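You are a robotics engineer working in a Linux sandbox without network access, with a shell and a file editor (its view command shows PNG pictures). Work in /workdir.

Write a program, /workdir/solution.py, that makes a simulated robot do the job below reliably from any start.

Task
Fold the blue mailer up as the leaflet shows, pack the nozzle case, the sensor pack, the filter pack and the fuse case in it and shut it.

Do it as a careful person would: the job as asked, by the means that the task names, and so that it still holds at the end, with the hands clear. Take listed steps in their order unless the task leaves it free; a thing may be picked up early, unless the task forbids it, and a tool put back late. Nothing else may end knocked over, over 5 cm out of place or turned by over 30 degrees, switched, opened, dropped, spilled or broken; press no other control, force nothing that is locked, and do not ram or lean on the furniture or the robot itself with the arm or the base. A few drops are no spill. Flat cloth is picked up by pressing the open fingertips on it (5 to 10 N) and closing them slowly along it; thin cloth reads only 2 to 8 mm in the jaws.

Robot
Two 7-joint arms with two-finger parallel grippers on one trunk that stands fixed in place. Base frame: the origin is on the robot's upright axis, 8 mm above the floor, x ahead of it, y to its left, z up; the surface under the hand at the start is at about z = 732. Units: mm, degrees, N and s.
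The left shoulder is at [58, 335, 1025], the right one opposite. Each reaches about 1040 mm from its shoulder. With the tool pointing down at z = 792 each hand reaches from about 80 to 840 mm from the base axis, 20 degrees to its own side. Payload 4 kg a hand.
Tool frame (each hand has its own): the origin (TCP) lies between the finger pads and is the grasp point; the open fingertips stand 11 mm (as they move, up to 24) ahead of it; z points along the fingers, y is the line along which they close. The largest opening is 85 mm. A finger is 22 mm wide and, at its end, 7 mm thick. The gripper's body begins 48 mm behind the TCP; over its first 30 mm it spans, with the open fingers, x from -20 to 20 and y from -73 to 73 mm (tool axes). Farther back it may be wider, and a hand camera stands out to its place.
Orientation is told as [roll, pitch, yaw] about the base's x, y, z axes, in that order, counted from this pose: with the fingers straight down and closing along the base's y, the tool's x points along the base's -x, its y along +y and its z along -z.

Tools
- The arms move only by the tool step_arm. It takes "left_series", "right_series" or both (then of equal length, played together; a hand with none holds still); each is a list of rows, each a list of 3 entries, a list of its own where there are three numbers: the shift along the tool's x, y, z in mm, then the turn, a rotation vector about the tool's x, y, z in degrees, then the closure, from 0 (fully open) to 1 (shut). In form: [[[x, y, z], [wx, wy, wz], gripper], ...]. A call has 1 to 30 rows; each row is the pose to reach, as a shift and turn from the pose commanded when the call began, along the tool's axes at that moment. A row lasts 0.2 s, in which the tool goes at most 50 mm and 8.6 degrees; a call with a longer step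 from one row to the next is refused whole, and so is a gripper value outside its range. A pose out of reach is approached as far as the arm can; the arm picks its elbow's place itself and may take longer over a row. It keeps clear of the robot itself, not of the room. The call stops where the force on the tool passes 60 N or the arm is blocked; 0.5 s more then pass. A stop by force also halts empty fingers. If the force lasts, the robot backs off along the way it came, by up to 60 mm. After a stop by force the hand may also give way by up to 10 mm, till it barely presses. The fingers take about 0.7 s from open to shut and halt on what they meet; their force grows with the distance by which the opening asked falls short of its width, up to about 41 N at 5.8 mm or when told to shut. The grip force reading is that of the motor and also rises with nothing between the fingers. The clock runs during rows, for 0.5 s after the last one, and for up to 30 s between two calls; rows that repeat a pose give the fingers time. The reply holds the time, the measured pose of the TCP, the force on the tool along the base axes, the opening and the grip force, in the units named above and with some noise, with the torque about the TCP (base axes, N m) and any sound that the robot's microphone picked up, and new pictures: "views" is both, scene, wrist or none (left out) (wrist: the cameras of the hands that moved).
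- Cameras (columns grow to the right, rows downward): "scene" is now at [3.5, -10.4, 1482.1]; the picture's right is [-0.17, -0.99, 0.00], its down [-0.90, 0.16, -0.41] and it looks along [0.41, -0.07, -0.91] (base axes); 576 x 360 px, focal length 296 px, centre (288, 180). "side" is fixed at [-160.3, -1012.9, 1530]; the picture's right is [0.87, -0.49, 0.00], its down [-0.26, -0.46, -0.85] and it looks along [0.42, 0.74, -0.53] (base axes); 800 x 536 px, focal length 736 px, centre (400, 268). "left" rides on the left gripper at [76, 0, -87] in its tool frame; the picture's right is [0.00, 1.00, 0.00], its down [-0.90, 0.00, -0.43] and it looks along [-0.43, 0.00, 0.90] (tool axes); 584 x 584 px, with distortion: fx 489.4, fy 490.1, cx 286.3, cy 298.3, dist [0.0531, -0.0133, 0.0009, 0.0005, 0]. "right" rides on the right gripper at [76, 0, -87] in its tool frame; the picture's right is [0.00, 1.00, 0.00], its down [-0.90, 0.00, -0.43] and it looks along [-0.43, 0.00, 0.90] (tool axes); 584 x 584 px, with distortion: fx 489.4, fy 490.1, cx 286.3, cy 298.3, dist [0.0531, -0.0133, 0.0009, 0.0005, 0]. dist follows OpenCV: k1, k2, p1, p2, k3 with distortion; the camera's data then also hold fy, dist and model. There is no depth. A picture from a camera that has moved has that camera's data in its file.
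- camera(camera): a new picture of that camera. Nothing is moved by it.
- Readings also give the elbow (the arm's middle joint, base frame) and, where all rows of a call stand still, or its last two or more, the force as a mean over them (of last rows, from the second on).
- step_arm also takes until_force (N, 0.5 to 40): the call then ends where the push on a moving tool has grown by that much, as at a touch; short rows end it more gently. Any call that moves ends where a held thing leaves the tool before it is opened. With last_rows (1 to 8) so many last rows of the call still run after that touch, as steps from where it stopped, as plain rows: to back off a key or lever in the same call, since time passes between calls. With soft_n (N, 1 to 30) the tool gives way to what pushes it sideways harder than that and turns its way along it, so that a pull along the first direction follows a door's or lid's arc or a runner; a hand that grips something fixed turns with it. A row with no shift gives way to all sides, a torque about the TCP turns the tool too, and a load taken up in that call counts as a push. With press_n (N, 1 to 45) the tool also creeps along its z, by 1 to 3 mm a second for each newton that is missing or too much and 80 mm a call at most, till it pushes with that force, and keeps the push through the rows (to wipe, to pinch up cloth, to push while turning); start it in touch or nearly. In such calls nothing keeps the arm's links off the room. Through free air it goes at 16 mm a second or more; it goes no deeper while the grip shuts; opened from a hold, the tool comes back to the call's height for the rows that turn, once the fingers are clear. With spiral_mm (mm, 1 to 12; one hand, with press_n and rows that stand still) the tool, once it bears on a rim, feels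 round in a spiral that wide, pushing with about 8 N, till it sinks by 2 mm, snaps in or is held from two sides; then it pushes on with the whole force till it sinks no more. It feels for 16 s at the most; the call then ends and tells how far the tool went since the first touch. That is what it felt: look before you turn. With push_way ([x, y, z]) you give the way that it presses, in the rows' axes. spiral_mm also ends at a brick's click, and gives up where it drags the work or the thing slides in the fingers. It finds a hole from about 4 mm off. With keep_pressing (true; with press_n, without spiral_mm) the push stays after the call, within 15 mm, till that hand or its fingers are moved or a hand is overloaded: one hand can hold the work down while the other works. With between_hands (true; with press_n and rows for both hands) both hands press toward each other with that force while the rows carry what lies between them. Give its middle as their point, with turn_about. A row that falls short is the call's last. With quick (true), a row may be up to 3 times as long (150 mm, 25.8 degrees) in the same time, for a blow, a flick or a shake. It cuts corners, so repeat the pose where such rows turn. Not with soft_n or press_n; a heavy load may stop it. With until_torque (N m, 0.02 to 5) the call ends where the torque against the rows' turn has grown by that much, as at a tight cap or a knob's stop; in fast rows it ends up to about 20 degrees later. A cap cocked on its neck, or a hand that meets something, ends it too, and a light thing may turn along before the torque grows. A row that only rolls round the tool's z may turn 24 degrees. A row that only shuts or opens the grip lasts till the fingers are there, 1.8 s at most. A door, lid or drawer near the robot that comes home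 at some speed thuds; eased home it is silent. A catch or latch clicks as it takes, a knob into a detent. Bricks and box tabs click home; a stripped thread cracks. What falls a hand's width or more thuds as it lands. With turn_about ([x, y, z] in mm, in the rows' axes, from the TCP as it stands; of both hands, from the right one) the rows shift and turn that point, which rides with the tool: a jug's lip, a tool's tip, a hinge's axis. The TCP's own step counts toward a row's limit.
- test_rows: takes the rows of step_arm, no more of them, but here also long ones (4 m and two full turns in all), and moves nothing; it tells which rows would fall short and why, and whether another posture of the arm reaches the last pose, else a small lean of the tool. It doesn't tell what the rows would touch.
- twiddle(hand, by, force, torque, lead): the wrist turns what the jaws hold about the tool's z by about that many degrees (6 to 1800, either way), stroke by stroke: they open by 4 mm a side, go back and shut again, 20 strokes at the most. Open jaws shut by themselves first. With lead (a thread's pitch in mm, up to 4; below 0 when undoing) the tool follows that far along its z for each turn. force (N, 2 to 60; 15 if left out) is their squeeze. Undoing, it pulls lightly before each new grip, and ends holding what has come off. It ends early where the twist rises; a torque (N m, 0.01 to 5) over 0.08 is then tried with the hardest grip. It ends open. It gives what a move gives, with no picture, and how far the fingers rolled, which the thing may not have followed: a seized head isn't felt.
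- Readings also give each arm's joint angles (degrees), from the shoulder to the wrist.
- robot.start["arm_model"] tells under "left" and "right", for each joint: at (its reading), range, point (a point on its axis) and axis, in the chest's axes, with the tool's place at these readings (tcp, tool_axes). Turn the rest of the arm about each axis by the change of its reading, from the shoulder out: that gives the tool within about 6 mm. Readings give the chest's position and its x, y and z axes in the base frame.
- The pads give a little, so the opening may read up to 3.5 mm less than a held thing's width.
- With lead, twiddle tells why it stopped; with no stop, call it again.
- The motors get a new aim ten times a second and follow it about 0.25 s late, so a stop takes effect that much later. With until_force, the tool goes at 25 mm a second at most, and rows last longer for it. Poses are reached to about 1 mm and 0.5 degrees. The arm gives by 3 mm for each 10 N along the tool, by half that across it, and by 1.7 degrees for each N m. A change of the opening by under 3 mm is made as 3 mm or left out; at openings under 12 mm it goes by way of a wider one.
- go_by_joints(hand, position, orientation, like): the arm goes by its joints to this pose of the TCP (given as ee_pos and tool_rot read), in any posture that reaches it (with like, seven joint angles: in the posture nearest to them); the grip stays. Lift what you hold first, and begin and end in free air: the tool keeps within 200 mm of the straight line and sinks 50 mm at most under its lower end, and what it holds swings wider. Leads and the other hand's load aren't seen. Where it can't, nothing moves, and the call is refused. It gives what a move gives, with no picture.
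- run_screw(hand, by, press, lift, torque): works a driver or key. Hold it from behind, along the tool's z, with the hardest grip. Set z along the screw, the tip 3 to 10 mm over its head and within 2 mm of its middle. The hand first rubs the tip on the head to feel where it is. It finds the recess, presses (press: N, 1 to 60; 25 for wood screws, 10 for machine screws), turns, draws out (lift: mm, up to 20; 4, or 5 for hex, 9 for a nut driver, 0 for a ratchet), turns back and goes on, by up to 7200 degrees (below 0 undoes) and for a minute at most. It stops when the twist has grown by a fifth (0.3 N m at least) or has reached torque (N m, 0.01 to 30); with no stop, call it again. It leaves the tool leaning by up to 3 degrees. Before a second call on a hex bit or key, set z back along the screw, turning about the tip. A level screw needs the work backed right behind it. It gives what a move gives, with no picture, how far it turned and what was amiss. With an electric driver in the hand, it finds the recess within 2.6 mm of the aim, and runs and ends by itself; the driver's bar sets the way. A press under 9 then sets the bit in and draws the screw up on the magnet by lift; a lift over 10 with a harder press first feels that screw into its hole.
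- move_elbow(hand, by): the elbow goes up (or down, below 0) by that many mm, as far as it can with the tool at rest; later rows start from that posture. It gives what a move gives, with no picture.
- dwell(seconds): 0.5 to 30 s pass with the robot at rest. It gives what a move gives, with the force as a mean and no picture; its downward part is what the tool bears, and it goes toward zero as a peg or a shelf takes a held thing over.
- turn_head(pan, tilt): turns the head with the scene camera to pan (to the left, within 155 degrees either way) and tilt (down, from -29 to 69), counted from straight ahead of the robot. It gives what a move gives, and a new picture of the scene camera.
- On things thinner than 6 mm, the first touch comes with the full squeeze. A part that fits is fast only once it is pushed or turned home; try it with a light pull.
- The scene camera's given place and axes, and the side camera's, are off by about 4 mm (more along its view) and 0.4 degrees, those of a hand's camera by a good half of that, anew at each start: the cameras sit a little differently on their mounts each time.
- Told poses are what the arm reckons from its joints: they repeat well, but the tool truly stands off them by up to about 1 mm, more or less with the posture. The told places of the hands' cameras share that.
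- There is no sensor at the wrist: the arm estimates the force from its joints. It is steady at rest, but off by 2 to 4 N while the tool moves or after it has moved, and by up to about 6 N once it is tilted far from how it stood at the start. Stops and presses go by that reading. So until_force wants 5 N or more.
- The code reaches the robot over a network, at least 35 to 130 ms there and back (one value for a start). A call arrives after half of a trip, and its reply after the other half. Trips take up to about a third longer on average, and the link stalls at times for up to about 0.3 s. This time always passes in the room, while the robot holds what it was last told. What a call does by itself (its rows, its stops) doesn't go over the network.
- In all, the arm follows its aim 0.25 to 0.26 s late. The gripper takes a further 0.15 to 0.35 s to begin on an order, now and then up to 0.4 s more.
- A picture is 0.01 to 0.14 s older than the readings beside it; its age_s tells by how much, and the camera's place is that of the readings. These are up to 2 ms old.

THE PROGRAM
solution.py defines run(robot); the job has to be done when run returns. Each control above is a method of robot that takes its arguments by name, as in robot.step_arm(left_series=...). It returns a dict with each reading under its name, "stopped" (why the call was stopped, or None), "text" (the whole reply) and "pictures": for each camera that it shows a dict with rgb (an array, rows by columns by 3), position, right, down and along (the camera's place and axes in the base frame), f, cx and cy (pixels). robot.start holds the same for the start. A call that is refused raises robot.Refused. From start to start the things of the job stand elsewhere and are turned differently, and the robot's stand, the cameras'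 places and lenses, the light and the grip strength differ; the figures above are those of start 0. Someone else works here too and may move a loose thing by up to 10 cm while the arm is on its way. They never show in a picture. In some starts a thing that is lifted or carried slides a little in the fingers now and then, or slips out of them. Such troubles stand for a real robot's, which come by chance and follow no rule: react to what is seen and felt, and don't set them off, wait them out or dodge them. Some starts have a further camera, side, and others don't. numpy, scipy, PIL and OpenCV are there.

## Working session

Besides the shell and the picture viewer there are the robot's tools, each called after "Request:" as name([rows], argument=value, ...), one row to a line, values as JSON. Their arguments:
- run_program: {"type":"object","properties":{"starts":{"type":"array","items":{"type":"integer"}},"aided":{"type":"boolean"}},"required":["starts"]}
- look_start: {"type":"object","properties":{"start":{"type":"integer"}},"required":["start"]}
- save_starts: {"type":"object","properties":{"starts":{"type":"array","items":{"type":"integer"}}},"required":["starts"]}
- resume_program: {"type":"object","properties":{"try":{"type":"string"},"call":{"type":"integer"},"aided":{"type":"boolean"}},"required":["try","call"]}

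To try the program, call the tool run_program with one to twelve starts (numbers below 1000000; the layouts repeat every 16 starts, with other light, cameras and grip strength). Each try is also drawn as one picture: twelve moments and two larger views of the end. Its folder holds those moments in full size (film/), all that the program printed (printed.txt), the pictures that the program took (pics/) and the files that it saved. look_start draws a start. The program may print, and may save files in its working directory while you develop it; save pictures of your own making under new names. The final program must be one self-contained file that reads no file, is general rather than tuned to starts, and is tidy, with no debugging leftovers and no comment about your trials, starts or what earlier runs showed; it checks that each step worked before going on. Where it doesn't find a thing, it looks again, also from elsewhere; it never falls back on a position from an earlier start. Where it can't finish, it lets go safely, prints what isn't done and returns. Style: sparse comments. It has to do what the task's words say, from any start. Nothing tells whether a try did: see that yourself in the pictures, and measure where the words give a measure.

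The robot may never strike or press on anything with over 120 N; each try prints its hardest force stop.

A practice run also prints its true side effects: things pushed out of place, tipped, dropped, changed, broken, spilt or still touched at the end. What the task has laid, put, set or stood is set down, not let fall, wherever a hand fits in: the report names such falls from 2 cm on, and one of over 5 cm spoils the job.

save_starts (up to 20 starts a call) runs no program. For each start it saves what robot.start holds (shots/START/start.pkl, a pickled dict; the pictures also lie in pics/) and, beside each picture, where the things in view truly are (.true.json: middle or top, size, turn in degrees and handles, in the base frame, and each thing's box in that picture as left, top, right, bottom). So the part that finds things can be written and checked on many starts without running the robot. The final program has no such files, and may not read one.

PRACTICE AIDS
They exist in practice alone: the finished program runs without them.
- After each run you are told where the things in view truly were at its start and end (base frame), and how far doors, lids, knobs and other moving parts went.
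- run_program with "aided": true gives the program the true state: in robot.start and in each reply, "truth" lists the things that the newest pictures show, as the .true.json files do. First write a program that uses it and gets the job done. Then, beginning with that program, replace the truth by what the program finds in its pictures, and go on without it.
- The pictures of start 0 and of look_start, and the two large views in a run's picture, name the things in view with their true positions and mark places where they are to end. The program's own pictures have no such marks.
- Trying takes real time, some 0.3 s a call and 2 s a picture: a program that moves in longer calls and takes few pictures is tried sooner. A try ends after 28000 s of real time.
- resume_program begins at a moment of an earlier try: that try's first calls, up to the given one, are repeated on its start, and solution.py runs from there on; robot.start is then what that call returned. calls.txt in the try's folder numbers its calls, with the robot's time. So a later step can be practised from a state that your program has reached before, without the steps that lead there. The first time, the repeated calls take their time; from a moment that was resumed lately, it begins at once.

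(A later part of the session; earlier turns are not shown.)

Request:
run_program(starts=[294,174,310,99,108,121], aided=true)

```text
start 294: the program ran to its end; ended at 459 s after 294 calls; force stops 0; side effects: none; picture: runs/134_start294/film.png
truly, at the start (base frame, mm): blue mailer middle [467.0, -77.0, 749.0], turned -80.0 degrees; nozzle case middle [408.0, 214.0, 755.0], turned 73.0 degrees; blue mailer inside top [471.0, -76.0, 750.0], turned -80.0 degrees; sensor pack middle [508.0, 181.0, 756.0], turned 95.0 degrees; filter pack middle [337.0, -460.0, 755.0], turned -88.0 degrees; fuse case middle [543.0, -375.0, 755.0], turned -143.0 degrees; blue mailer left back ear middle [529.0, 56.0, 749.0], turned to 0.0 degrees (shut 90.0, open 0.0); blue mailer left lid wing middle [615.0, 59.0, 749.0], turned to 0.0 degrees (shut 90.0, open 0.0); blue mailer left wall top middle [440.0, 80.0, 749.0], turned to 0.0 degrees (shut 90.0, open 0.0); blue mailer left inner wall middle [434.0, 111.0, 749.0], turned to 0.0 degrees (shut 90.0, open 0.0); blue mailer left outer wall middle [445.0, 48.0, 749.0], turned to -0.0 degrees (shut 90.0, open 0.0); blue mailer right inner wall middle [501.0, -264.0, 749.0], turned to 0.0 degrees (shut 90.0, open 0.0); blue mailer right wall top middle [495.0, -233.0, 749.0], turned to 0.0 degrees (shut 90.0, open 0.0); blue mailer right outer wall middle [490.0, -202.0, 749.0], turned to -0.0 degrees (shut 90.0, open 0.0); blue mailer right front ear middle [406.0, -209.0, 749.0], turned to -0.0 degrees (shut 90.0, open 0.0); blue mailer back wall middle [551.0, -62.0, 749.0], turned to -0.0 degrees (shut 90.0, open 0.0)
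truly, at the end (base frame, mm): blue mailer middle [449.0, -1.0, 749.0], turned -89.0 degrees; nozzle case middle [399.0, 309.0, 755.0], turned 75.0 degrees; blue mailer inside top [453.0, -1.0, 750.0], turned -89.0 degrees; sensor pack middle [519.0, 320.0, 756.0], turned 95.0 degrees; filter pack middle [337.0, -460.0, 755.0], turned -88.0 degrees; fuse case middle [543.0, -375.0, 755.0], turned -143.0 degrees; blue mailer right lid wing middle [539.0, -108.0, 852.0], turned to 0.1 degrees (shut 90.0, open 0.0); blue mailer left lid wing middle [536.0, 108.0, 852.0], turned to 0.1 degrees (shut 90.0, open 0.0); blue mailer right wall top middle [450.0, -96.0, 806.0], turned to 92.9 degrees (shut 90.0, open 0.0); blue mailer left wall top middle [447.0, 94.0, 806.0], turned to 93.1 degrees (shut 90.0, open 0.0); blue mailer right outer wall middle [450.0, -100.0, 778.0], turned to 89.5 degrees (shut 90.0, open 0.0); blue mailer right inner wall middle [450.0, -93.0, 778.0], turned to 86.4 degrees (shut 90.0, open 0.0); blue mailer right front ear middle [418.0, -97.0, 776.0], turned to 89.5 degrees (shut 90.0, open 0.0); blue mailer left outer wall middle [447.0, 97.0, 778.0], turned to 89.5 degrees (shut 90.0, open 0.0); blue mailer left inner wall middle [447.0, 90.0, 778.0], turned to 86.2 degrees (shut 90.0, open 0.0); blue mailer left front ear middle [415.0, 93.0, 776.0], turned to 89.5 degrees (shut 90.0, open 0.0)
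truly, parts that move: blue mailer left back ear turns from 90 (shut) to 0 (open) degrees: 0 at the start, -64 to 159.5 on the way, 89.5 at the end; blue mailer left lid wing turns from 90 (shut) to 0 (open) degrees: 0 at the start, 0 to 0.1 on the way, 0.1 at the end; blue mailer left wall top turns from 90 (shut) to 0 (open) degrees: 0 at the start, 0 to 99.2 on the way, 93.1 at the end; blue mailer left inner wall turns from 90 (shut) to 0 (open) degrees: 0 at the start, 0 to 100.9 on the way, 86.2 at the end; blue mailer left outer wall turns from 90 (shut) to 0 (open) degrees: -0 at the start, -0 to 90.5 on the way, 89.5 at the end; blue mailer right inner wall turns from 90 (shut) to 0 (open) degrees: 0 at the start, 0 to 102.4 on the way, 86.4 at the end; blue mailer right wall top turns from 90 (shut) to 0 (open) degrees: 0 at the start, 0 to 99 on the way, 92.9 at the end; blue mailer right outer wall turns from 90 (shut) to 0 (open) degrees: -0 at the start, -0.1 to 90.5 on the way, 89.5 at the end
tries 0:1@33 1:1@136 2:1@160 3:1@191 4:1@213 5:1@253 6:1@294

start 174: the program ran to its end; ended at 454 s after 281 calls; force stops 0; side effects: none; picture: runs/134_start174/film.png
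truly, at the start (base frame, mm): blue mailer middle [544.0, 34.0, 748.0], turned -101.0 degrees; nozzle case middle [778.0, 274.0, 754.0], turned -15.0 degrees; blue mailer inside top [548.0, 34.0, 749.0], turned -101.0 degrees; sensor pack middle [649.0, 326.0, 755.0], turned -52.0 degrees; filter pack middle [415.0, -312.0, 754.0], turned 150.0 degrees; fuse case middle [515.0, -245.0, 754.0], turned -119.0 degrees; blue mailer right inner wall middle [509.0, -152.0, 748.0], turned to 0.0 degrees (shut 90.0, open 0.0); blue mailer right wall top middle [514.0, -122.0, 748.0], turned to 0.0 degrees (shut 90.0, open 0.0); blue mailer left front ear middle [485.0, 168.0, 748.0], turned to -0.0 degrees (shut 90.0, open 0.0); blue mailer right outer wall middle [520.0, -90.0, 748.0], turned to -0.0 degrees (shut 90.0, open 0.0); blue mailer left outer wall middle [568.0, 159.0, 748.0], turned to -0.0 degrees (shut 90.0, open 0.0); blue mailer left wall top middle [574.0, 190.0, 748.0], turned to 0.0 degrees (shut 90.0, open 0.0); blue mailer left inner wall middle [580.0, 221.0, 748.0], turned to 0.0 degrees (shut 90.0, open 0.0); blue mailer right back ear middle [604.0, -99.0, 748.0], turned to 0.0 degrees (shut 90.0, open 0.0); blue mailer right front ear middle [440.0, -68.0, 748.0], turned to -0.0 degrees (shut 90.0, open 0.0); blue mailer front wall middle [461.0, 50.0, 748.0], turned to 0.0 degrees (shut 90.0, open 0.0)
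truly, at the end (base frame, mm): blue mailer middle [465.0, -11.0, 748.0], turned -89.0 degrees; nozzle case middle [778.0, 274.0, 754.0], turned -15.0 degrees; blue mailer inside top [469.0, -11.0, 749.0], turned -89.0 degrees; sensor pack middle [649.0, 326.0, 755.0], turned -52.0 degrees; filter pack middle [415.0, -312.0, 754.0], turned 150.0 degrees; fuse case middle [529.0, -323.0, 754.0], turned -119.0 degrees; blue mailer right lid wing middle [553.0, -118.0, 853.0], turned to 0.1 degrees (shut 90.0, open 0.0); blue mailer left lid wing middle [550.0, 98.0, 853.0], turned to 0.1 degrees (shut 90.0, open 0.0); blue mailer right wall top middle [466.0, -106.0, 805.0], turned to 92.7 degrees (shut 90.0, open 0.0); blue mailer left wall top middle [464.0, 84.0, 805.0], turned to 91.5 degrees (shut 90.0, open 0.0); blue mailer right outer wall middle [466.0, -110.0, 777.0], turned to 89.5 degrees (shut 90.0, open 0.0); blue mailer tuck flap middle [592.0, -10.0, 920.0], turned to 1.0 degrees (shut 90.0, open 0.0); blue mailer left outer wall middle [464.0, 87.0, 777.0], turned to 89.5 degrees (shut 90.0, open 0.0); blue mailer right inner wall middle [466.0, -103.0, 777.0], turned to 86.6 degrees (shut 90.0, open 0.0); blue mailer right front ear middle [434.0, -107.0, 775.0], turned to 89.5 degrees (shut 90.0, open 0.0); blue mailer left inner wall middle [464.0, 80.0, 777.0], turned to 87.7 degrees (shut 90.0, open 0.0)
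truly, parts that move: blue mailer right inner wall turns from 90 (shut) to 0 (open) degrees: 0 at the start, 0 to 109.2 on the way, 86.6 at the end; blue mailer right wall top turns from 90 (shut) to 0 (open) degrees: 0 at the start, 0 to 98.9 on the way, 92.7 at the end; blue mailer left front ear turns from 90 (shut) to 0 (open) degrees: -0 at the start, -21.7 to 159.1 on the way, 89.5 at the end; blue mailer right outer wall turns from 90 (shut) to 0 (open) degrees: -0 at the start, -0 to 90.4 on the way, 89.5 at the end; blue mailer left outer wall turns from 90 (shut) to 0 (open) degrees: -0 at the start, -0 to 90.4 on the way, 89.5 at the end; blue mailer left wall top turns from 90 (shut) to 0 (open) degrees: 0 at the start, 0 to 98.9 on the way, 91.5 at the end; blue mailer left inner wall turns from 90 (shut) to 0 (open) degrees: 0 at the start, 0 to 109.5 on the way, 87.7 at the end; blue mailer right back ear turns from 90 (shut) to 0 (open) degrees: 0 at the start, -41.1 to 159.3 on the way, 90 at the end
tries 0:1@33 1:1@120 2:1@144 3:1@175 4:1@197 5:1@239 6:1@281

start 310: the program ran to its end; ended at 482 s after 297 calls; force stops 0; side effects: none; picture: runs/134_start310/film.png
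truly, at the start (base frame, mm): blue mailer middle [467.0, -77.0, 749.0], turned -80.0 degrees; nozzle case middle [408.0, 214.0, 755.0], turned 73.0 degrees; blue mailer inside top [471.0, -76.0, 750.0], turned -80.0 degrees; sensor pack middle [508.0, 181.0, 756.0], turned 95.0 degrees; filter pack middle [337.0, -460.0, 755.0], turned -88.0 degrees; fuse case middle [543.0, -375.0, 755.0], turned -143.0 degrees; blue mailer left back ear middle [529.0, 56.0, 749.0], turned to 0.0 degrees (shut 90.0, open 0.0); blue mailer left lid wing middle [615.0, 59.0, 749.0], turned to 0.0 degrees (shut 90.0, open 0.0); blue mailer left wall top middle [440.0, 80.0, 749.0], turned to 0.0 degrees (shut 90.0, open 0.0); blue mailer left inner wall middle [434.0, 111.0, 749.0], turned to 0.0 degrees (shut 90.0, open 0.0); blue mailer left outer wall middle [445.0, 48.0, 749.0], turned to -0.0 degrees (shut 90.0, open 0.0); blue mailer back wall middle [551.0, -62.0, 749.0], turned to -0.0 degrees (shut 90.0, open 0.0); blue mailer lid middle [633.0, -47.0, 749.0], turned to -0.0 degrees (shut 90.0, open 0.0); blue mailer left front ear middle [364.0, 27.0, 749.0], turned to -0.0 degrees (shut 90.0, open 0.0); blue mailer right inner wall middle [501.0, -264.0, 749.0], turned to 0.0 degrees (shut 90.0, open 0.0); blue mailer right wall top middle [495.0, -233.0, 749.0], turned to 0.0 degrees (shut 90.0, open 0.0)
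truly, at the end (base frame, mm): blue mailer middle [449.0, 3.0, 749.0], turned -90.0 degrees; nozzle case middle [407.0, 313.0, 755.0], turned 75.0 degrees; blue mailer inside top [453.0, 3.0, 750.0], turned -90.0 degrees; sensor pack middle [519.0, 320.0, 756.0], turned 94.0 degrees; filter pack middle [337.0, -460.0, 755.0], turned -88.0 degrees; fuse case middle [543.0, -375.0, 755.0], turned -143.0 degrees; blue mailer right lid wing middle [538.0, -105.0, 852.0], turned to 0.1 degrees (shut 90.0, open 0.0); blue mailer left lid wing middle [538.0, 111.0, 852.0], turned to 0.0 degrees (shut 90.0, open 0.0); blue mailer right wall top middle [449.0, -92.0, 806.0], turned to 93.5 degrees (shut 90.0, open 0.0); blue mailer left wall top middle [450.0, 98.0, 806.0], turned to 91.2 degrees (shut 90.0, open 0.0); blue mailer right outer wall middle [449.0, -96.0, 778.0], turned to 89.5 degrees (shut 90.0, open 0.0); blue mailer left outer wall middle [450.0, 102.0, 778.0], turned to 89.5 degrees (shut 90.0, open 0.0); blue mailer right inner wall middle [449.0, -88.0, 777.0], turned to 85.7 degrees (shut 90.0, open 0.0); blue mailer right front ear middle [417.0, -92.0, 776.0], turned to 89.5 degrees (shut 90.0, open 0.0); blue mailer left inner wall middle [450.0, 94.0, 778.0], turned to 88.1 degrees (shut 90.0, open 0.0); blue mailer left front ear middle [418.0, 98.0, 776.0], turned to 89.5 degrees (shut 90.0, open 0.0)
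truly, parts that move: blue mailer left back ear turns from 90 (shut) to 0 (open) degrees: 0 at the start, -68.4 to 159.1 on the way, 89.5 at the end; blue mailer left lid wing turns from 90 (shut) to 0 (open) degrees: 0 at the start, 0 to 0.1 on the way, 0 at the end; blue mailer left wall top turns from 90 (shut) to 0 (open) degrees: 0 at the start, 0 to 98 on the way, 91.2 at the end; blue mailer left inner wall turns from 90 (shut) to 0 (open) degrees: 0 at the start, 0 to 105.2 on the way, 88.1 at the end; blue mailer left outer wall turns from 90 (shut) to 0 (open) degrees: -0 at the start, -0 to 90.5 on the way, 89.5 at the end; blue mailer back wall turns from 90 (shut) to 0 (open) degrees: -0 at the start, -0 to 158 on the way, 90.1 at the end; blue mailer lid turns from 90 (shut) to 0 (open) degrees: -0 at the start, -70.2 to 26.7 on the way, -35.4 at the end; blue mailer left front ear turns from 90 (shut) to 0 (open) degrees: -0 at the start, -20.1 to 159.1 on the way, 89.5 at the end
tries 0:1@33 1:1@138 2:1@162 3:1@193 4:1@215 5:1@256 6:1@297

start 99: the program ran to its end; ended at 438 s after 278 calls; force stops 0; side effects: none; picture: runs/134_start99/film.png
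truly, at the start (base frame, mm): blue mailer middle [442.0, 14.0, 738.0], turned -126.0 degrees; nozzle case middle [497.0, 453.0, 744.0], turned 24.0 degrees; blue mailer inside top [445.0, 11.0, 739.0], turned -126.0 degrees; sensor pack middle [363.0, 446.0, 745.0], turned 120.0 degrees; filter pack middle [439.0, -247.0, 744.0], turned 44.0 degrees; fuse case middle [536.0, -302.0, 744.0], turned -31.0 degrees; blue mailer right lid wing middle [517.0, -173.0, 738.0], turned to 0.0 degrees (shut 90.0, open 0.0); blue mailer lid middle [579.0, -84.0, 738.0], turned to -0.0 degrees (shut 90.0, open 0.0); blue mailer right back ear middle [441.0, -132.0, 738.0], turned to 0.0 degrees (shut 90.0, open 0.0); blue mailer back wall middle [511.0, -36.0, 738.0], turned to -0.0 degrees (shut 90.0, open 0.0); blue mailer tuck flap middle [644.0, -131.0, 738.0], turned to -0.0 degrees (shut 90.0, open 0.0); blue mailer left front ear middle [444.0, 160.0, 738.0], turned to -0.0 degrees (shut 90.0, open 0.0); blue mailer left inner wall middle [553.0, 168.0, 738.0], turned to 0.0 degrees (shut 90.0, open 0.0); blue mailer left wall top middle [535.0, 143.0, 738.0], turned to 0.0 degrees (shut 90.0, open 0.0); blue mailer right outer wall middle [368.0, -90.0, 738.0], turned to -0.0 degrees (shut 90.0, open 0.0); blue mailer left outer wall middle [516.0, 117.0, 738.0], turned to -0.0 degrees (shut 90.0, open 0.0)
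truly, at the end (base frame, mm): blue mailer middle [447.0, -7.0, 738.0], turned -89.0 degrees; nozzle case middle [497.0, 453.0, 744.0], turned 24.0 degrees; blue mailer inside top [451.0, -7.0, 739.0], turned -89.0 degrees; sensor pack middle [363.0, 446.0, 745.0], turned 120.0 degrees; filter pack middle [421.0, -316.0, 744.0], turned 15.0 degrees; fuse case middle [536.0, -302.0, 744.0], turned -31.0 degrees; blue mailer right lid wing middle [536.0, -114.0, 842.0], turned to 0.1 degrees (shut 90.0, open 0.0); blue mailer left lid wing middle [534.0, 102.0, 842.0], turned to 0.1 degrees (shut 90.0, open 0.0); blue mailer right wall top middle [448.0, -102.0, 795.0], turned to 92.7 degrees (shut 90.0, open 0.0); blue mailer left wall top middle [446.0, 88.0, 795.0], turned to 92.1 degrees (shut 90.0, open 0.0); blue mailer right outer wall middle [448.0, -106.0, 766.0], turned to 89.5 degrees (shut 90.0, open 0.0); blue mailer left outer wall middle [446.0, 91.0, 766.0], turned to 89.5 degrees (shut 90.0, open 0.0); blue mailer right inner wall middle [448.0, -98.0, 766.0], turned to 86.6 degrees (shut 90.0, open 0.0); blue mailer tuck flap middle [578.0, -6.0, 908.0], turned to 1.0 degrees (shut 90.0, open 0.0); blue mailer right front ear middle [416.0, -103.0, 765.0], turned to 89.5 degrees (shut 90.0, open 0.0); blue mailer left inner wall middle [446.0, 84.0, 766.0], turned to 87.2 degrees (shut 90.0, open 0.0)
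truly, parts that move: blue mailer right lid wing turns from 90 (shut) to 0 (open) degrees: 0 at the start, 0 to 0.1 on the way, 0.1 at the end; blue mailer lid turns from 90 (shut) to 0 (open) degrees: -0 at the start, -64.7 to 23.9 on the way, -32.2 at the end; blue mailer right back ear turns from 90 (shut) to 0 (open) degrees: 0 at the start, -52.3 to 160.6 on the way, 90 at the end; blue mailer back wall turns from 90 (shut) to 0 (open) degrees: -0 at the start, -0 to 153.3 on the way, 88.8 at the end; blue mailer tuck flap turns from 90 (shut) to 0 (open) degrees: -0 at the start, -0 to 6 on the way, 1 at the end; blue mailer left front ear turns from 90 (shut) to 0 (open) degrees: -0 at the start, -19.5 to 161.5 on the way, 89.5 at the end; blue mailer left inner wall turns from 90 (shut) to 0 (open) degrees: 0 at the start, 0 to 109.2 on the way, 87.2 at the end; blue mailer left wall top turns from 90 (shut) to 0 (open) degrees: 0 at the start, 0 to 99.1 on the way, 92.1 at the end
tries 0:1@33 1:1@118 2:1@142 3:1@173 4:1@195 5:1@237 6:1@278

start 108: the program ran to its end; ended at 460 s after 285 calls; force stops 0; side effects: none; picture: runs/134_start108/film.png
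truly, at the start (base frame, mm): blue mailer middle [523.0, 98.0, 734.0], turned 107.0 degrees; nozzle case middle [352.0, 352.0, 741.0], turned 169.0 degrees; blue mailer inside top [520.0, 96.0, 736.0], turned 107.0 degrees; sensor pack middle [491.0, 456.0, 741.0], turned 135.0 degrees; filter pack middle [368.0, -182.0, 741.0], turned -10.0 degrees; fuse case middle [450.0, -196.0, 741.0], turned -168.0 degrees; blue mailer right inner wall middle [469.0, 280.0, 734.0], turned to 0.0 degrees (shut 90.0, open 0.0); blue mailer right wall top middle [478.0, 250.0, 734.0], turned to 0.0 degrees (shut 90.0, open 0.0); blue mailer right front ear middle [569.0, 236.0, 734.0], turned to -0.0 degrees (shut 90.0, open 0.0); blue mailer left inner wall middle [578.0, -85.0, 734.0], turned to 0.0 degrees (shut 90.0, open 0.0); blue mailer right outer wall middle [487.0, 219.0, 734.0], turned to -0.0 degrees (shut 90.0, open 0.0); blue mailer left wall top middle [569.0, -55.0, 734.0], turned to 0.0 degrees (shut 90.0, open 0.0); blue mailer left back ear middle [477.0, -41.0, 734.0], turned to 0.0 degrees (shut 90.0, open 0.0); blue mailer left outer wall middle [560.0, -24.0, 734.0], turned to -0.0 degrees (shut 90.0, open 0.0); blue mailer left lid wing middle [392.0, -54.0, 734.0], turned to 0.0 degrees (shut 90.0, open 0.0); blue mailer right back ear middle [409.0, 188.0, 734.0], turned to 0.0 degrees (shut 90.0, open 0.0)
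truly, at the end (base frame, mm): blue mailer middle [446.0, -3.0, 734.0], turned -90.0 degrees; nozzle case middle [352.0, 352.0, 741.0], turned 169.0 degrees; blue mailer inside top [450.0, -3.0, 736.0], turned -90.0 degrees; sensor pack middle [491.0, 456.0, 741.0], turned 135.0 degrees; filter pack middle [359.0, -373.0, 741.0], turned -10.0 degrees; fuse case middle [452.0, -321.0, 741.0], turned -168.0 degrees; blue mailer right lid wing middle [534.0, -112.0, 838.0], turned to 0.1 degrees (shut 90.0, open 0.0); blue mailer left lid wing middle [535.0, 104.0, 838.0], turned to 0.1 degrees (shut 90.0, open 0.0); blue mailer right wall top middle [446.0, -99.0, 791.0], turned to 92.9 degrees (shut 90.0, open 0.0); blue mailer left wall top middle [446.0, 92.0, 791.0], turned to 92.2 degrees (shut 90.0, open 0.0); blue mailer right outer wall middle [446.0, -102.0, 763.0], turned to 89.5 degrees (shut 90.0, open 0.0); blue mailer left outer wall middle [446.0, 95.0, 763.0], turned to 89.5 degrees (shut 90.0, open 0.0); blue mailer right inner wall middle [446.0, -95.0, 763.0], turned to 86.3 degrees (shut 90.0, open 0.0); blue mailer right front ear middle [414.0, -98.0, 762.0], turned to 89.5 degrees (shut 90.0, open 0.0); blue mailer left inner wall middle [446.0, 88.0, 763.0], turned to 87.0 degrees (shut 90.0, open 0.0); blue mailer left front ear middle [414.0, 92.0, 762.0], turned to 89.5 degrees (shut 90.0, open 0.0)
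truly, parts that move: blue mailer right inner wall turns from 90 (shut) to 0 (open) degrees: 0 at the start, 0 to 104 on the way, 86.3 at the end; blue mailer right wall top turns from 90 (shut) to 0 (open) degrees: 0 at the start, 0 to 99 on the way, 92.9 at the end; blue mailer right front ear turns from 90 (shut) to 0 (open) degrees: -0 at the start, -21.2 to 161.1 on the way, 89.5 at the end; blue mailer left inner wall turns from 90 (shut) to 0 (open) degrees: 0 at the start, 0 to 102.5 on the way, 87 at the end; blue mailer right outer wall turns from 90 (shut) to 0 (open) degrees: -0 at the start, -0 to 90.5 on the way, 89.5 at the end; blue mailer left wall top turns from 90 (shut) to 0 (open) degrees: 0 at the start, 0 to 99 on the way, 92.2 at the end; blue mailer left back ear turns from 90 (shut) to 0 (open) degrees: 0 at the start, -57 to 159.6 on the way, 89.5 at the end; blue mailer left outer wall turns from 90 (shut) to 0 (open) degrees: -0 at the start, -0 to 90.4 on the way, 89.5 at the end
tries 0:1@33 1:1@123 2:1@147 3:1@181 4:1@203 5:1@244 6:1@285

start 121: the program ran to its end; ended at 449 s after 270 calls; force stops 0; side effects: none; picture: runs/134_start121/film.png
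truly, at the start (base frame, mm): blue mailer middle [543.0, 7.0, 732.0], turned -54.0 degrees; nozzle case middle [592.0, 297.0, 739.0], turned 178.0 degrees; blue mailer inside top [546.0, 10.0, 734.0], turned -54.0 degrees; sensor pack middle [718.0, 265.0, 739.0], turned 85.0 degrees; filter pack middle [754.0, -191.0, 739.0], turned 102.0 degrees; fuse case middle [621.0, -326.0, 739.0], turned -72.0 degrees; blue mailer left inner wall middle [431.0, 161.0, 732.0], turned to 0.0 degrees (shut 90.0, open 0.0); blue mailer left back ear middle [540.0, 154.0, 732.0], turned to 0.0 degrees (shut 90.0, open 0.0); blue mailer left wall top middle [449.0, 136.0, 732.0], turned to 0.0 degrees (shut 90.0, open 0.0); blue mailer left outer wall middle [468.0, 110.0, 732.0], turned to -0.0 degrees (shut 90.0, open 0.0); blue mailer left lid wing middle [616.0, 194.0, 732.0], turned to 0.0 degrees (shut 90.0, open 0.0); blue mailer right front ear middle [546.0, -139.0, 732.0], turned to -0.0 degrees (shut 90.0, open 0.0); blue mailer right wall top middle [637.0, -121.0, 732.0], turned to 0.0 degrees (shut 90.0, open 0.0); blue mailer right outer wall middle [618.0, -95.0, 732.0], turned to -0.0 degrees (shut 90.0, open 0.0); blue mailer right inner wall middle [655.0, -146.0, 732.0], turned to 0.0 degrees (shut 90.0, open 0.0); blue mailer front wall middle [475.0, -43.0, 732.0], turned to 0.0 degrees (shut 90.0, open 0.0)
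truly, at the end (base frame, mm): blue mailer middle [470.0, -4.0, 732.0], turned -90.0 degrees; nozzle case middle [592.0, 297.0, 739.0], turned 178.0 degrees; blue mailer inside top [474.0, -4.0, 734.0], turned -90.0 degrees; sensor pack middle [696.0, 340.0, 739.0], turned 85.0 degrees; filter pack middle [754.0, -191.0, 739.0], turned 102.0 degrees; fuse case middle [621.0, -326.0, 739.0], turned -72.0 degrees; blue mailer right lid wing middle [558.0, -111.0, 837.0], turned to 0.1 degrees (shut 90.0, open 0.0); blue mailer left lid wing middle [557.0, 104.0, 837.0], turned to 0.1 degrees (shut 90.0, open 0.0); blue mailer right wall top middle [471.0, -99.0, 789.0], turned to 92.7 degrees (shut 90.0, open 0.0); blue mailer left wall top middle [470.0, 91.0, 789.0], turned to 91.2 degrees (shut 90.0, open 0.0); blue mailer right outer wall middle [471.0, -102.0, 761.0], turned to 89.5 degrees (shut 90.0, open 0.0); blue mailer tuck flap middle [598.0, -3.0, 904.0], turned to 1.0 degrees (shut 90.0, open 0.0); blue mailer right inner wall middle [471.0, -95.0, 761.0], turned to 86.6 degrees (shut 90.0, open 0.0); blue mailer left outer wall middle [470.0, 95.0, 761.0], turned to 89.5 degrees (shut 90.0, open 0.0); blue mailer right front ear middle [439.0, -99.0, 760.0], turned to 89.5 degrees (shut 90.0, open 0.0); blue mailer left inner wall middle [470.0, 87.0, 761.0], turned to 88.1 degrees (shut 90.0, open 0.0)
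truly, parts that move: blue mailer left inner wall turns from 90 (shut) to 0 (open) degrees: 0 at the start, 0 to 103.1 on the way, 88.1 at the end; blue mailer left back ear turns from 90 (shut) to 0 (open) degrees: 0 at the start, -49.1 to 159.3 on the way, 89.5 at the end; blue mailer left wall top turns from 90 (shut) to 0 (open) degrees: 0 at the start, 0 to 98.5 on the way, 91.2 at the end; blue mailer left outer wall turns from 90 (shut) to 0 (open) degrees: -0 at the start, -0 to 90.5 on the way, 89.5 at the end; blue mailer left lid wing turns from 90 (shut) to 0 (open) degrees: 0 at the start, 0 to 0.1 on the way, 0.1 at the end; blue mailer right front ear turns from 90 (shut) to 0 (open) degrees: -0 at the start, -20.9 to 162.3 on the way, 89.5 at the end; blue mailer right wall top turns from 90 (shut) to 0 (open) degrees: 0 at the start, 0 to 99 on the way, 92.7 at the end; blue mailer right outer wall turns from 90 (shut) to 0 (open) degrees: -0 at the start, -0 to 90.5 on the way, 89.5 at the end
tries 0:1@33 1:1@110 2:1@134 3:1@165 4:1@187 5:1@228 6:1@270
```

```bash
cd /workdir && for d in runs/134_*; do echo $d; grep -h -B1 "LOOK" $d/log.txt | grep -A1 "pry_side" | grep LOOK | sed -E 's/ (lid|flap|front|back|[LR][fb]e)=-?[0-9]+\/-?[0-9]+//g' | cut -c1-150; grep '!!' $d/log.txt | grep -v tries; done
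```

```text
runs/134_start108
  LOOK 219 445.1,-1.8,732.5 -89.3 err -0.8,-0.1,0.1 -0.7 mis 0.003,82.000,0.018 Lo=0/5 Lt=54/34 Li=0/8 0.2s
  LOOK 260 446.5,-1.4,732.5 -90.3 err 0.6,-0.5,0.1 0.3 mis 0.001,0.041,0.020 Lo=90/90 Lt=90/94 Li=90/87 Rt=18/14 Ri=0/2 0.2s
runs/134_start121
  LOOK 203 467.8,-2.8,730.5 -90.2 err -2.8,0.2,0.1 0.2 mis 0.001,0.004,0.022 Lt=16/14 Li=0/2 0.3s
  LOOK 244 468.5,2.0,730.5 -90.5 err 1.0,0.5,0.1 0.5 mis 0.006,0.041,126.600 Lo=90/90 Lt=90/93 Li=90/88 Ro=0/5 Rt=59/34 Ri=0/8 0.2s
runs/134_start174
  LOOK 213 462.8,-2.6,746.3 -89.8 err -1.6,0.2,0.3 -0.2 mis 0.002,19.722,0.017 Lo=0/5 Lt=58/32 Li=0/9 0.2s
  LOOK 255 463.3,-6.7,746.3 -89.6 err 0.3,-0.3,0.3 -0.4 mis 0.005,0.032,0.007 Lo=90/90 Lt=90/93 Li=90/88 Rt=21/18 0.2s
runs/134_start294
  LOOK 229 445.3,-1.7,747.8 -89.3 err -3.7,0.8,-0.2 -0.7 mis 0.001,0.011,0.023 Lt=15/15 0.3s
  LOOK 269 446.2,4.5,747.8 -90.0 err 0.5,-0.2,-0.2 -0.0 mis 0.002,0.040,0.031 Lo=90/90 Lt=90/94 Li=90/86 Rt=19/14 Ri=0/2 0.2s
runs/134_start310
  LOOK 231 446.0,2.4,747.7 -89.6 err -0.6,0.0,-0.1 -0.4 mis 0.002,0.035,0.021 Lo=0/5 Lt=49/30 Li=0/9 0.2s
  LOOK 272 448.5,6.5,747.7 -90.4 err 0.4,0.5,-0.1 0.4 mis 0.001,0.034,0.020 Lo=90/90 Lt=90/93 Li=90/87 Rt=17/13 Ri=0/2 0.2s
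runs/134_start99
  LOOK 211 444.4,-1.8,736.0 -89.1 err 0.3,0.6,0.6 -0.9 mis 0.007,331.000,0.024 Lo=0/3 Lt=59/37 Li=0/8 0.2s
  LOOK 253 447.4,-3.1,736.0 -89.7 err -1.1,-1.4,0.6 -0.3 mis 0.004,0.036,0.038 Lo=90/90 Lt=90/93 Li=90/88 Rt=16/13 0.2s
```

```bash
cd /workdir && rm -f exp.py SPOIL && python3 lint.py | grep -v "unused local"; cat p[1-9]*.py > solution.py && python3 -m py_compile solution.py && mkdir -p keep/c15 && cp p[1-9]*.py keep/c15/ && cp solution.py keep/solution_135.py && grep -n "open(\|pickle\|truth\|/workdir\|#" solution.py
```

```text
unused globals set()
undefined self. set()
unused attrs set()
long 0 lines 1752
157:                # Card that the fingers only pressed on also counts as a held thing.
180:# The mailer's frame: origin under the middle of its base, x along its length, y towards the lid.
187:# Where each pack is set down in the box, and whether it is gripped by its ends.
528:    # Packs in the box may have the table's colour.
539:    # The mailer and the leaflet together may cut the bare top in two.
656:# Heights of the fingertips: on a pack, carrying it over other packs, over the walls, and clear of the lid.
661:# Where a hand looks for packs: how far ahead and aside, the bearing of its camera and its lean.
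712:        # The erected box looks much the same from behind.
866:        # The wrist cannot turn its camera through the bearing of its own shoulder.
1653:            # A pack that has slipped out just above its spot lies where it should.
```

Request:
run_program(starts=[400,401,402,403,404,405,406,407,408,409,410,411])

```text
start 400: the program ran to its end; ended at 806 s after 543 calls; force stops 0; side effects: none; picture: runs/135_start400/film.png
truly, at the start (base frame, mm): blue mailer middle [467.0, 47.0, 733.0], turned 112.0 degrees; nozzle case middle [592.0, 216.0, 740.0], turned -11.0 degrees; blue mailer inside top [463.0, 45.0, 735.0], turned 112.0 degrees; sensor pack middle [393.0, 386.0, 740.0], turned 128.0 degrees; filter pack middle [273.0, -236.0, 740.0], turned 61.0 degrees; fuse case middle [281.0, -355.0, 740.0], turned 57.0 degrees; blue mailer left inner wall middle [540.0, -129.0, 733.0], turned to 0.0 degrees (shut 90.0, open 0.0); blue mailer left wall top middle [528.0, -100.0, 733.0], turned to 0.0 degrees (shut 90.0, open 0.0); blue mailer left outer wall middle [515.0, -70.0, 733.0], turned to -0.0 degrees (shut 90.0, open 0.0); blue mailer right inner wall middle [394.0, 223.0, 733.0], turned to 0.0 degrees (shut 90.0, open 0.0); blue mailer left back ear middle [435.0, -96.0, 733.0], turned to 0.0 degrees (shut 90.0, open 0.0); blue mailer right front ear middle [499.0, 190.0, 733.0], turned to -0.0 degrees (shut 90.0, open 0.0); blue mailer right wall top middle [406.0, 194.0, 733.0], turned to 0.0 degrees (shut 90.0, open 0.0); blue mailer right outer wall middle [418.0, 164.0, 733.0], turned to -0.0 degrees (shut 90.0, open 0.0); blue mailer left front ear middle [590.0, -32.0, 733.0], turned to -0.0 degrees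 (shut 90.0, open 0.0); blue mailer left lid wing middle [352.0, -117.0, 733.0], turned to 0.0 degrees (shut 90.0, open 0.0)
truly, at the end (base frame, mm): blue mailer middle [445.0, -2.0, 733.0], turned -90.0 degrees; nozzle case middle [447.0, -55.0, 743.0], turned 179.0 degrees; blue mailer inside top [449.0, -2.0, 735.0], turned -90.0 degrees; sensor pack middle [447.0, 59.0, 743.0], turned 0.0 degrees; filter pack middle [469.0, 0.0, 743.0], turned -90.0 degrees; fuse case middle [426.0, 0.0, 743.0], turned -90.0 degrees; blue mailer left wall top middle [446.0, 93.0, 790.0], turned to 91.8 degrees (shut 90.0, open 0.0); blue mailer right wall top middle [445.0, -97.0, 790.0], turned to 92.8 degrees (shut 90.0, open 0.0); blue mailer left lid wing middle [446.0, 83.0, 767.0], turned to 95.1 degrees (shut 90.0, open 0.0); blue mailer right lid wing middle [446.0, -87.0, 767.0], turned to 97.2 degrees (shut 90.0, open 0.0); blue mailer left outer wall middle [446.0, 96.0, 762.0], turned to 89.5 degrees (shut 90.0, open 0.0); blue mailer right outer wall middle [445.0, -101.0, 762.0], turned to 89.5 degrees (shut 90.0, open 0.0); blue mailer left inner wall middle [446.0, 89.0, 762.0], turned to 87.5 degrees (shut 90.0, open 0.0); blue mailer right inner wall middle [445.0, -94.0, 762.0], turned to 86.5 degrees (shut 90.0, open 0.0); blue mailer left front ear middle [414.0, 93.0, 761.0], turned to 89.5 degrees (shut 90.0, open 0.0); blue mailer right front ear middle [413.0, -97.0, 761.0], turned to 89.5 degrees (shut 90.0, open 0.0)
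truly, parts that move: blue mailer left inner wall turns from 90 (shut) to 0 (open) degrees: 0 at the start, 0 to 109.7 on the way, 87.5 at the end; blue mailer left wall top turns from 90 (shut) to 0 (open) degrees: 0 at the start, 0 to 99.2 on the way, 91.8 at the end; blue mailer left outer wall turns from 90 (shut) to 0 (open) degrees: -0 at the start, -0 to 90.4 on the way, 89.5 at the end; blue mailer right inner wall turns from 90 (shut) to 0 (open) degrees: 0 at the start, 0 to 109.7 on the way, 86.5 at the end; blue mailer left back ear turns from 90 (shut) to 0 (open) degrees: 0 at the start, -59.8 to 160.1 on the way, 89.5 at the end; blue mailer right front ear turns from 90 (shut) to 0 (open) degrees: -0 at the start, -20.3 to 161.6 on the way, 89.5 at the end; blue mailer right wall top turns from 90 (shut) to 0 (open) degrees: 0 at the start, 0 to 99.1 on the way, 92.8 at the end; blue mailer right outer wall turns from 90 (shut) to 0 (open) degrees: -0 at the start, -0 to 90.4 on the way, 89.5 at the end
Setback: stopped in row 8 (left hand): the held thing left the tool; the commanded pose is now the measured one
Setback: stopped in row 11 (left hand): the held thing left the tool; the commanded pose is now the measured one
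The mailer is folded, packed and shut.

start 401: the program ran to its end; ended at 810 s after 553 calls; force stops 1, the hardest at 60 N; side effects: none; picture: runs/135_start401/film.png
truly, at the start (base frame, mm): blue mailer middle [376.0, -106.0, 743.0], turned -56.0 degrees; nozzle case middle [346.0, 289.0, 749.0], turned -134.0 degrees; blue mailer inside top [380.0, -104.0, 744.0], turned -56.0 degrees; sensor pack middle [596.0, 182.0, 750.0], turned -180.0 degrees; filter pack middle [285.0, -460.0, 749.0], turned 57.0 degrees; fuse case middle [288.0, -335.0, 749.0], turned 86.0 degrees; blue mailer left lid wing middle [457.0, 78.0, 743.0], turned to 0.0 degrees (shut 90.0, open 0.0); blue mailer lid middle [516.0, -12.0, 743.0], turned to -0.0 degrees (shut 90.0, open 0.0); blue mailer left back ear middle [379.0, 40.0, 743.0], turned to 0.0 degrees (shut 90.0, open 0.0); blue mailer back wall middle [447.0, -58.0, 743.0], turned to -0.0 degrees (shut 90.0, open 0.0); blue mailer tuck flap middle [582.0, 33.0, 743.0], turned to -0.0 degrees (shut 90.0, open 0.0); blue mailer left outer wall middle [305.0, -1.0, 743.0], turned to -0.0 degrees (shut 90.0, open 0.0); blue mailer right inner wall middle [483.0, -264.0, 743.0], turned to 0.0 degrees (shut 90.0, open 0.0); blue mailer left wall top middle [288.0, 26.0, 743.0], turned to 0.0 degrees (shut 90.0, open 0.0); blue mailer right wall top middle [465.0, -238.0, 743.0], turned to 0.0 degrees (shut 90.0, open 0.0); blue mailer right lid wing middle [577.0, -101.0, 743.0], turned to 0.0 degrees (shut 90.0, open 0.0)
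truly, at the end (base frame, mm): blue mailer middle [445.0, -12.0, 743.0], turned -90.0 degrees; nozzle case middle [446.0, -62.0, 752.0], turned 178.0 degrees; blue mailer inside top [449.0, -12.0, 744.0], turned -90.0 degrees; sensor pack middle [446.0, 49.0, 753.0], turned 0.0 degrees; filter pack middle [467.0, -10.0, 752.0], turned -91.0 degrees; fuse case middle [426.0, -9.0, 752.0], turned -90.0 degrees; blue mailer right wall top middle [445.0, -107.0, 800.0], turned to 93.2 degrees (shut 90.0, open 0.0); blue mailer left wall top middle [445.0, 83.0, 800.0], turned to 92.3 degrees (shut 90.0, open 0.0); blue mailer right lid wing middle [445.0, -97.0, 777.0], turned to 95.7 degrees (shut 90.0, open 0.0); blue mailer left lid wing middle [446.0, 74.0, 777.0], turned to 93.6 degrees (shut 90.0, open 0.0); blue mailer right outer wall middle [445.0, -110.0, 772.0], turned to 89.5 degrees (shut 90.0, open 0.0); blue mailer left outer wall middle [445.0, 87.0, 772.0], turned to 89.5 degrees (shut 90.0, open 0.0); blue mailer right inner wall middle [445.0, -103.0, 771.0], turned to 86.0 degrees (shut 90.0, open 0.0); blue mailer left inner wall middle [445.0, 80.0, 772.0], turned to 87.0 degrees (shut 90.0, open 0.0); blue mailer right front ear middle [413.0, -107.0, 770.0], turned to 89.5 degrees (shut 90.0, open 0.0); blue mailer left front ear middle [413.0, 83.0, 770.0], turned to 89.5 degrees (shut 90.0, open 0.0)
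truly, parts that move: blue mailer left lid wing turns from 90 (shut) to 0 (open) degrees: 0 at the start, 0 to 162.8 on the way, 93.6 at the end; blue mailer lid turns from 90 (shut) to 0 (open) degrees: -0 at the start, -68.9 to 91.3 on the way, 91.3 at the end; blue mailer left back ear turns from 90 (shut) to 0 (open) degrees: 0 at the start, -70.5 to 158.5 on the way, 89.5 at the end; blue mailer back wall turns from 90 (shut) to 0 (open) degrees: -0 at the start, -0 to 158 on the way, 91.1 at the end; blue mailer tuck flap turns from 90 (shut) to 0 (open) degrees: -0 at the start, -0 to 95.2 on the way, 88.2 at the end; blue mailer left outer wall turns from 90 (shut) to 0 (open) degrees: -0 at the start, -0 to 90.5 on the way, 89.5 at the end; blue mailer right inner wall turns from 90 (shut) to 0 (open) degrees: 0 at the start, 0 to 100.9 on the way, 86 at the end; blue mailer left wall top turns from 90 (shut) to 0 (open) degrees: 0 at the start, 0 to 99 on the way, 92.3 at the end
Setback: stopped in row 9 (left hand): the held thing left the tool; the commanded pose is now the measured one
Setback: stopped in row 3 (right hand): the force on the tool passed its limit at 60 N (the readings are from after the stop); the commanded pose is now the measured one
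Setback: stopped in row 16 (right hand): the held thing left the tool; the commanded pose is now the measured one
The mailer is folded, packed and shut.

start 402: the program ran to its end; ended at 781 s after 508 calls; force stops 0; side effects: none; picture: runs/135_start402/film.png
truly, at the start (base frame, mm): blue mailer middle [360.0, 19.0, 739.0], turned -87.0 degrees; nozzle case middle [252.0, 238.0, 746.0], turned 107.0 degrees; blue mailer inside top [364.0, 19.0, 741.0], turned -87.0 degrees; sensor pack middle [412.0, 265.0, 746.0], turned -176.0 degrees; filter pack middle [374.0, -448.0, 746.0], turned 138.0 degrees; fuse case middle [668.0, -231.0, 746.0], turned -166.0 degrees; blue mailer left lid wing middle [523.0, 136.0, 739.0], turned to 0.0 degrees (shut 90.0, open 0.0); blue mailer left back ear middle [437.0, 143.0, 739.0], turned to 0.0 degrees (shut 90.0, open 0.0); blue mailer lid middle [528.0, 29.0, 739.0], turned to -0.0 degrees (shut 90.0, open 0.0); blue mailer left wall top middle [351.0, 177.0, 739.0], turned to 0.0 degrees (shut 90.0, open 0.0); blue mailer left outer wall middle [353.0, 146.0, 739.0], turned to -0.0 degrees (shut 90.0, open 0.0); blue mailer left inner wall middle [349.0, 209.0, 739.0], turned to 0.0 degrees (shut 90.0, open 0.0); blue mailer back wall middle [445.0, 24.0, 739.0], turned to -0.0 degrees (shut 90.0, open 0.0); blue mailer tuck flap middle [608.0, 33.0, 739.0], turned to -0.0 degrees (shut 90.0, open 0.0); blue mailer right back ear middle [450.0, -96.0, 739.0], turned to 0.0 degrees (shut 90.0, open 0.0); blue mailer right lid wing middle [535.0, -79.0, 739.0], turned to 0.0 degrees (shut 90.0, open 0.0)
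truly, at the end (base frame, mm): blue mailer middle [436.0, -5.0, 739.0], turned -91.0 degrees; nozzle case middle [437.0, -60.0, 749.0], turned -2.0 degrees; blue mailer inside top [440.0, -5.0, 741.0], turned -91.0 degrees; sensor pack middle [438.0, 55.0, 749.0], turned 0.0 degrees; filter pack middle [463.0, -3.0, 749.0], turned -91.0 degrees; fuse case middle [418.0, -2.0, 749.0], turned -91.0 degrees; blue mailer left wall top middle [438.0, 90.0, 796.0], turned to 91.4 degrees (shut 90.0, open 0.0); blue mailer right wall top middle [435.0, -101.0, 796.0], turned to 92.6 degrees (shut 90.0, open 0.0); blue mailer left lid wing middle [438.0, 81.0, 773.0], turned to 91.1 degrees (shut 90.0, open 0.0); blue mailer left outer wall middle [438.0, 93.0, 768.0], turned to 89.5 degrees (shut 90.0, open 0.0); blue mailer right lid wing middle [436.0, -90.0, 773.0], turned to 96.5 degrees (shut 90.0, open 0.0); blue mailer right outer wall middle [435.0, -104.0, 768.0], turned to 89.5 degrees (shut 90.0, open 0.0); blue mailer left inner wall middle [438.0, 86.0, 768.0], turned to 87.9 degrees (shut 90.0, open 0.0); blue mailer left front ear middle [406.0, 90.0, 767.0], turned to 89.5 degrees (shut 90.0, open 0.0); blue mailer right inner wall middle [435.0, -97.0, 768.0], turned to 86.7 degrees (shut 90.0, open 0.0); blue mailer right front ear middle [403.0, -100.0, 767.0], turned to 89.5 degrees (shut 90.0, open 0.0)
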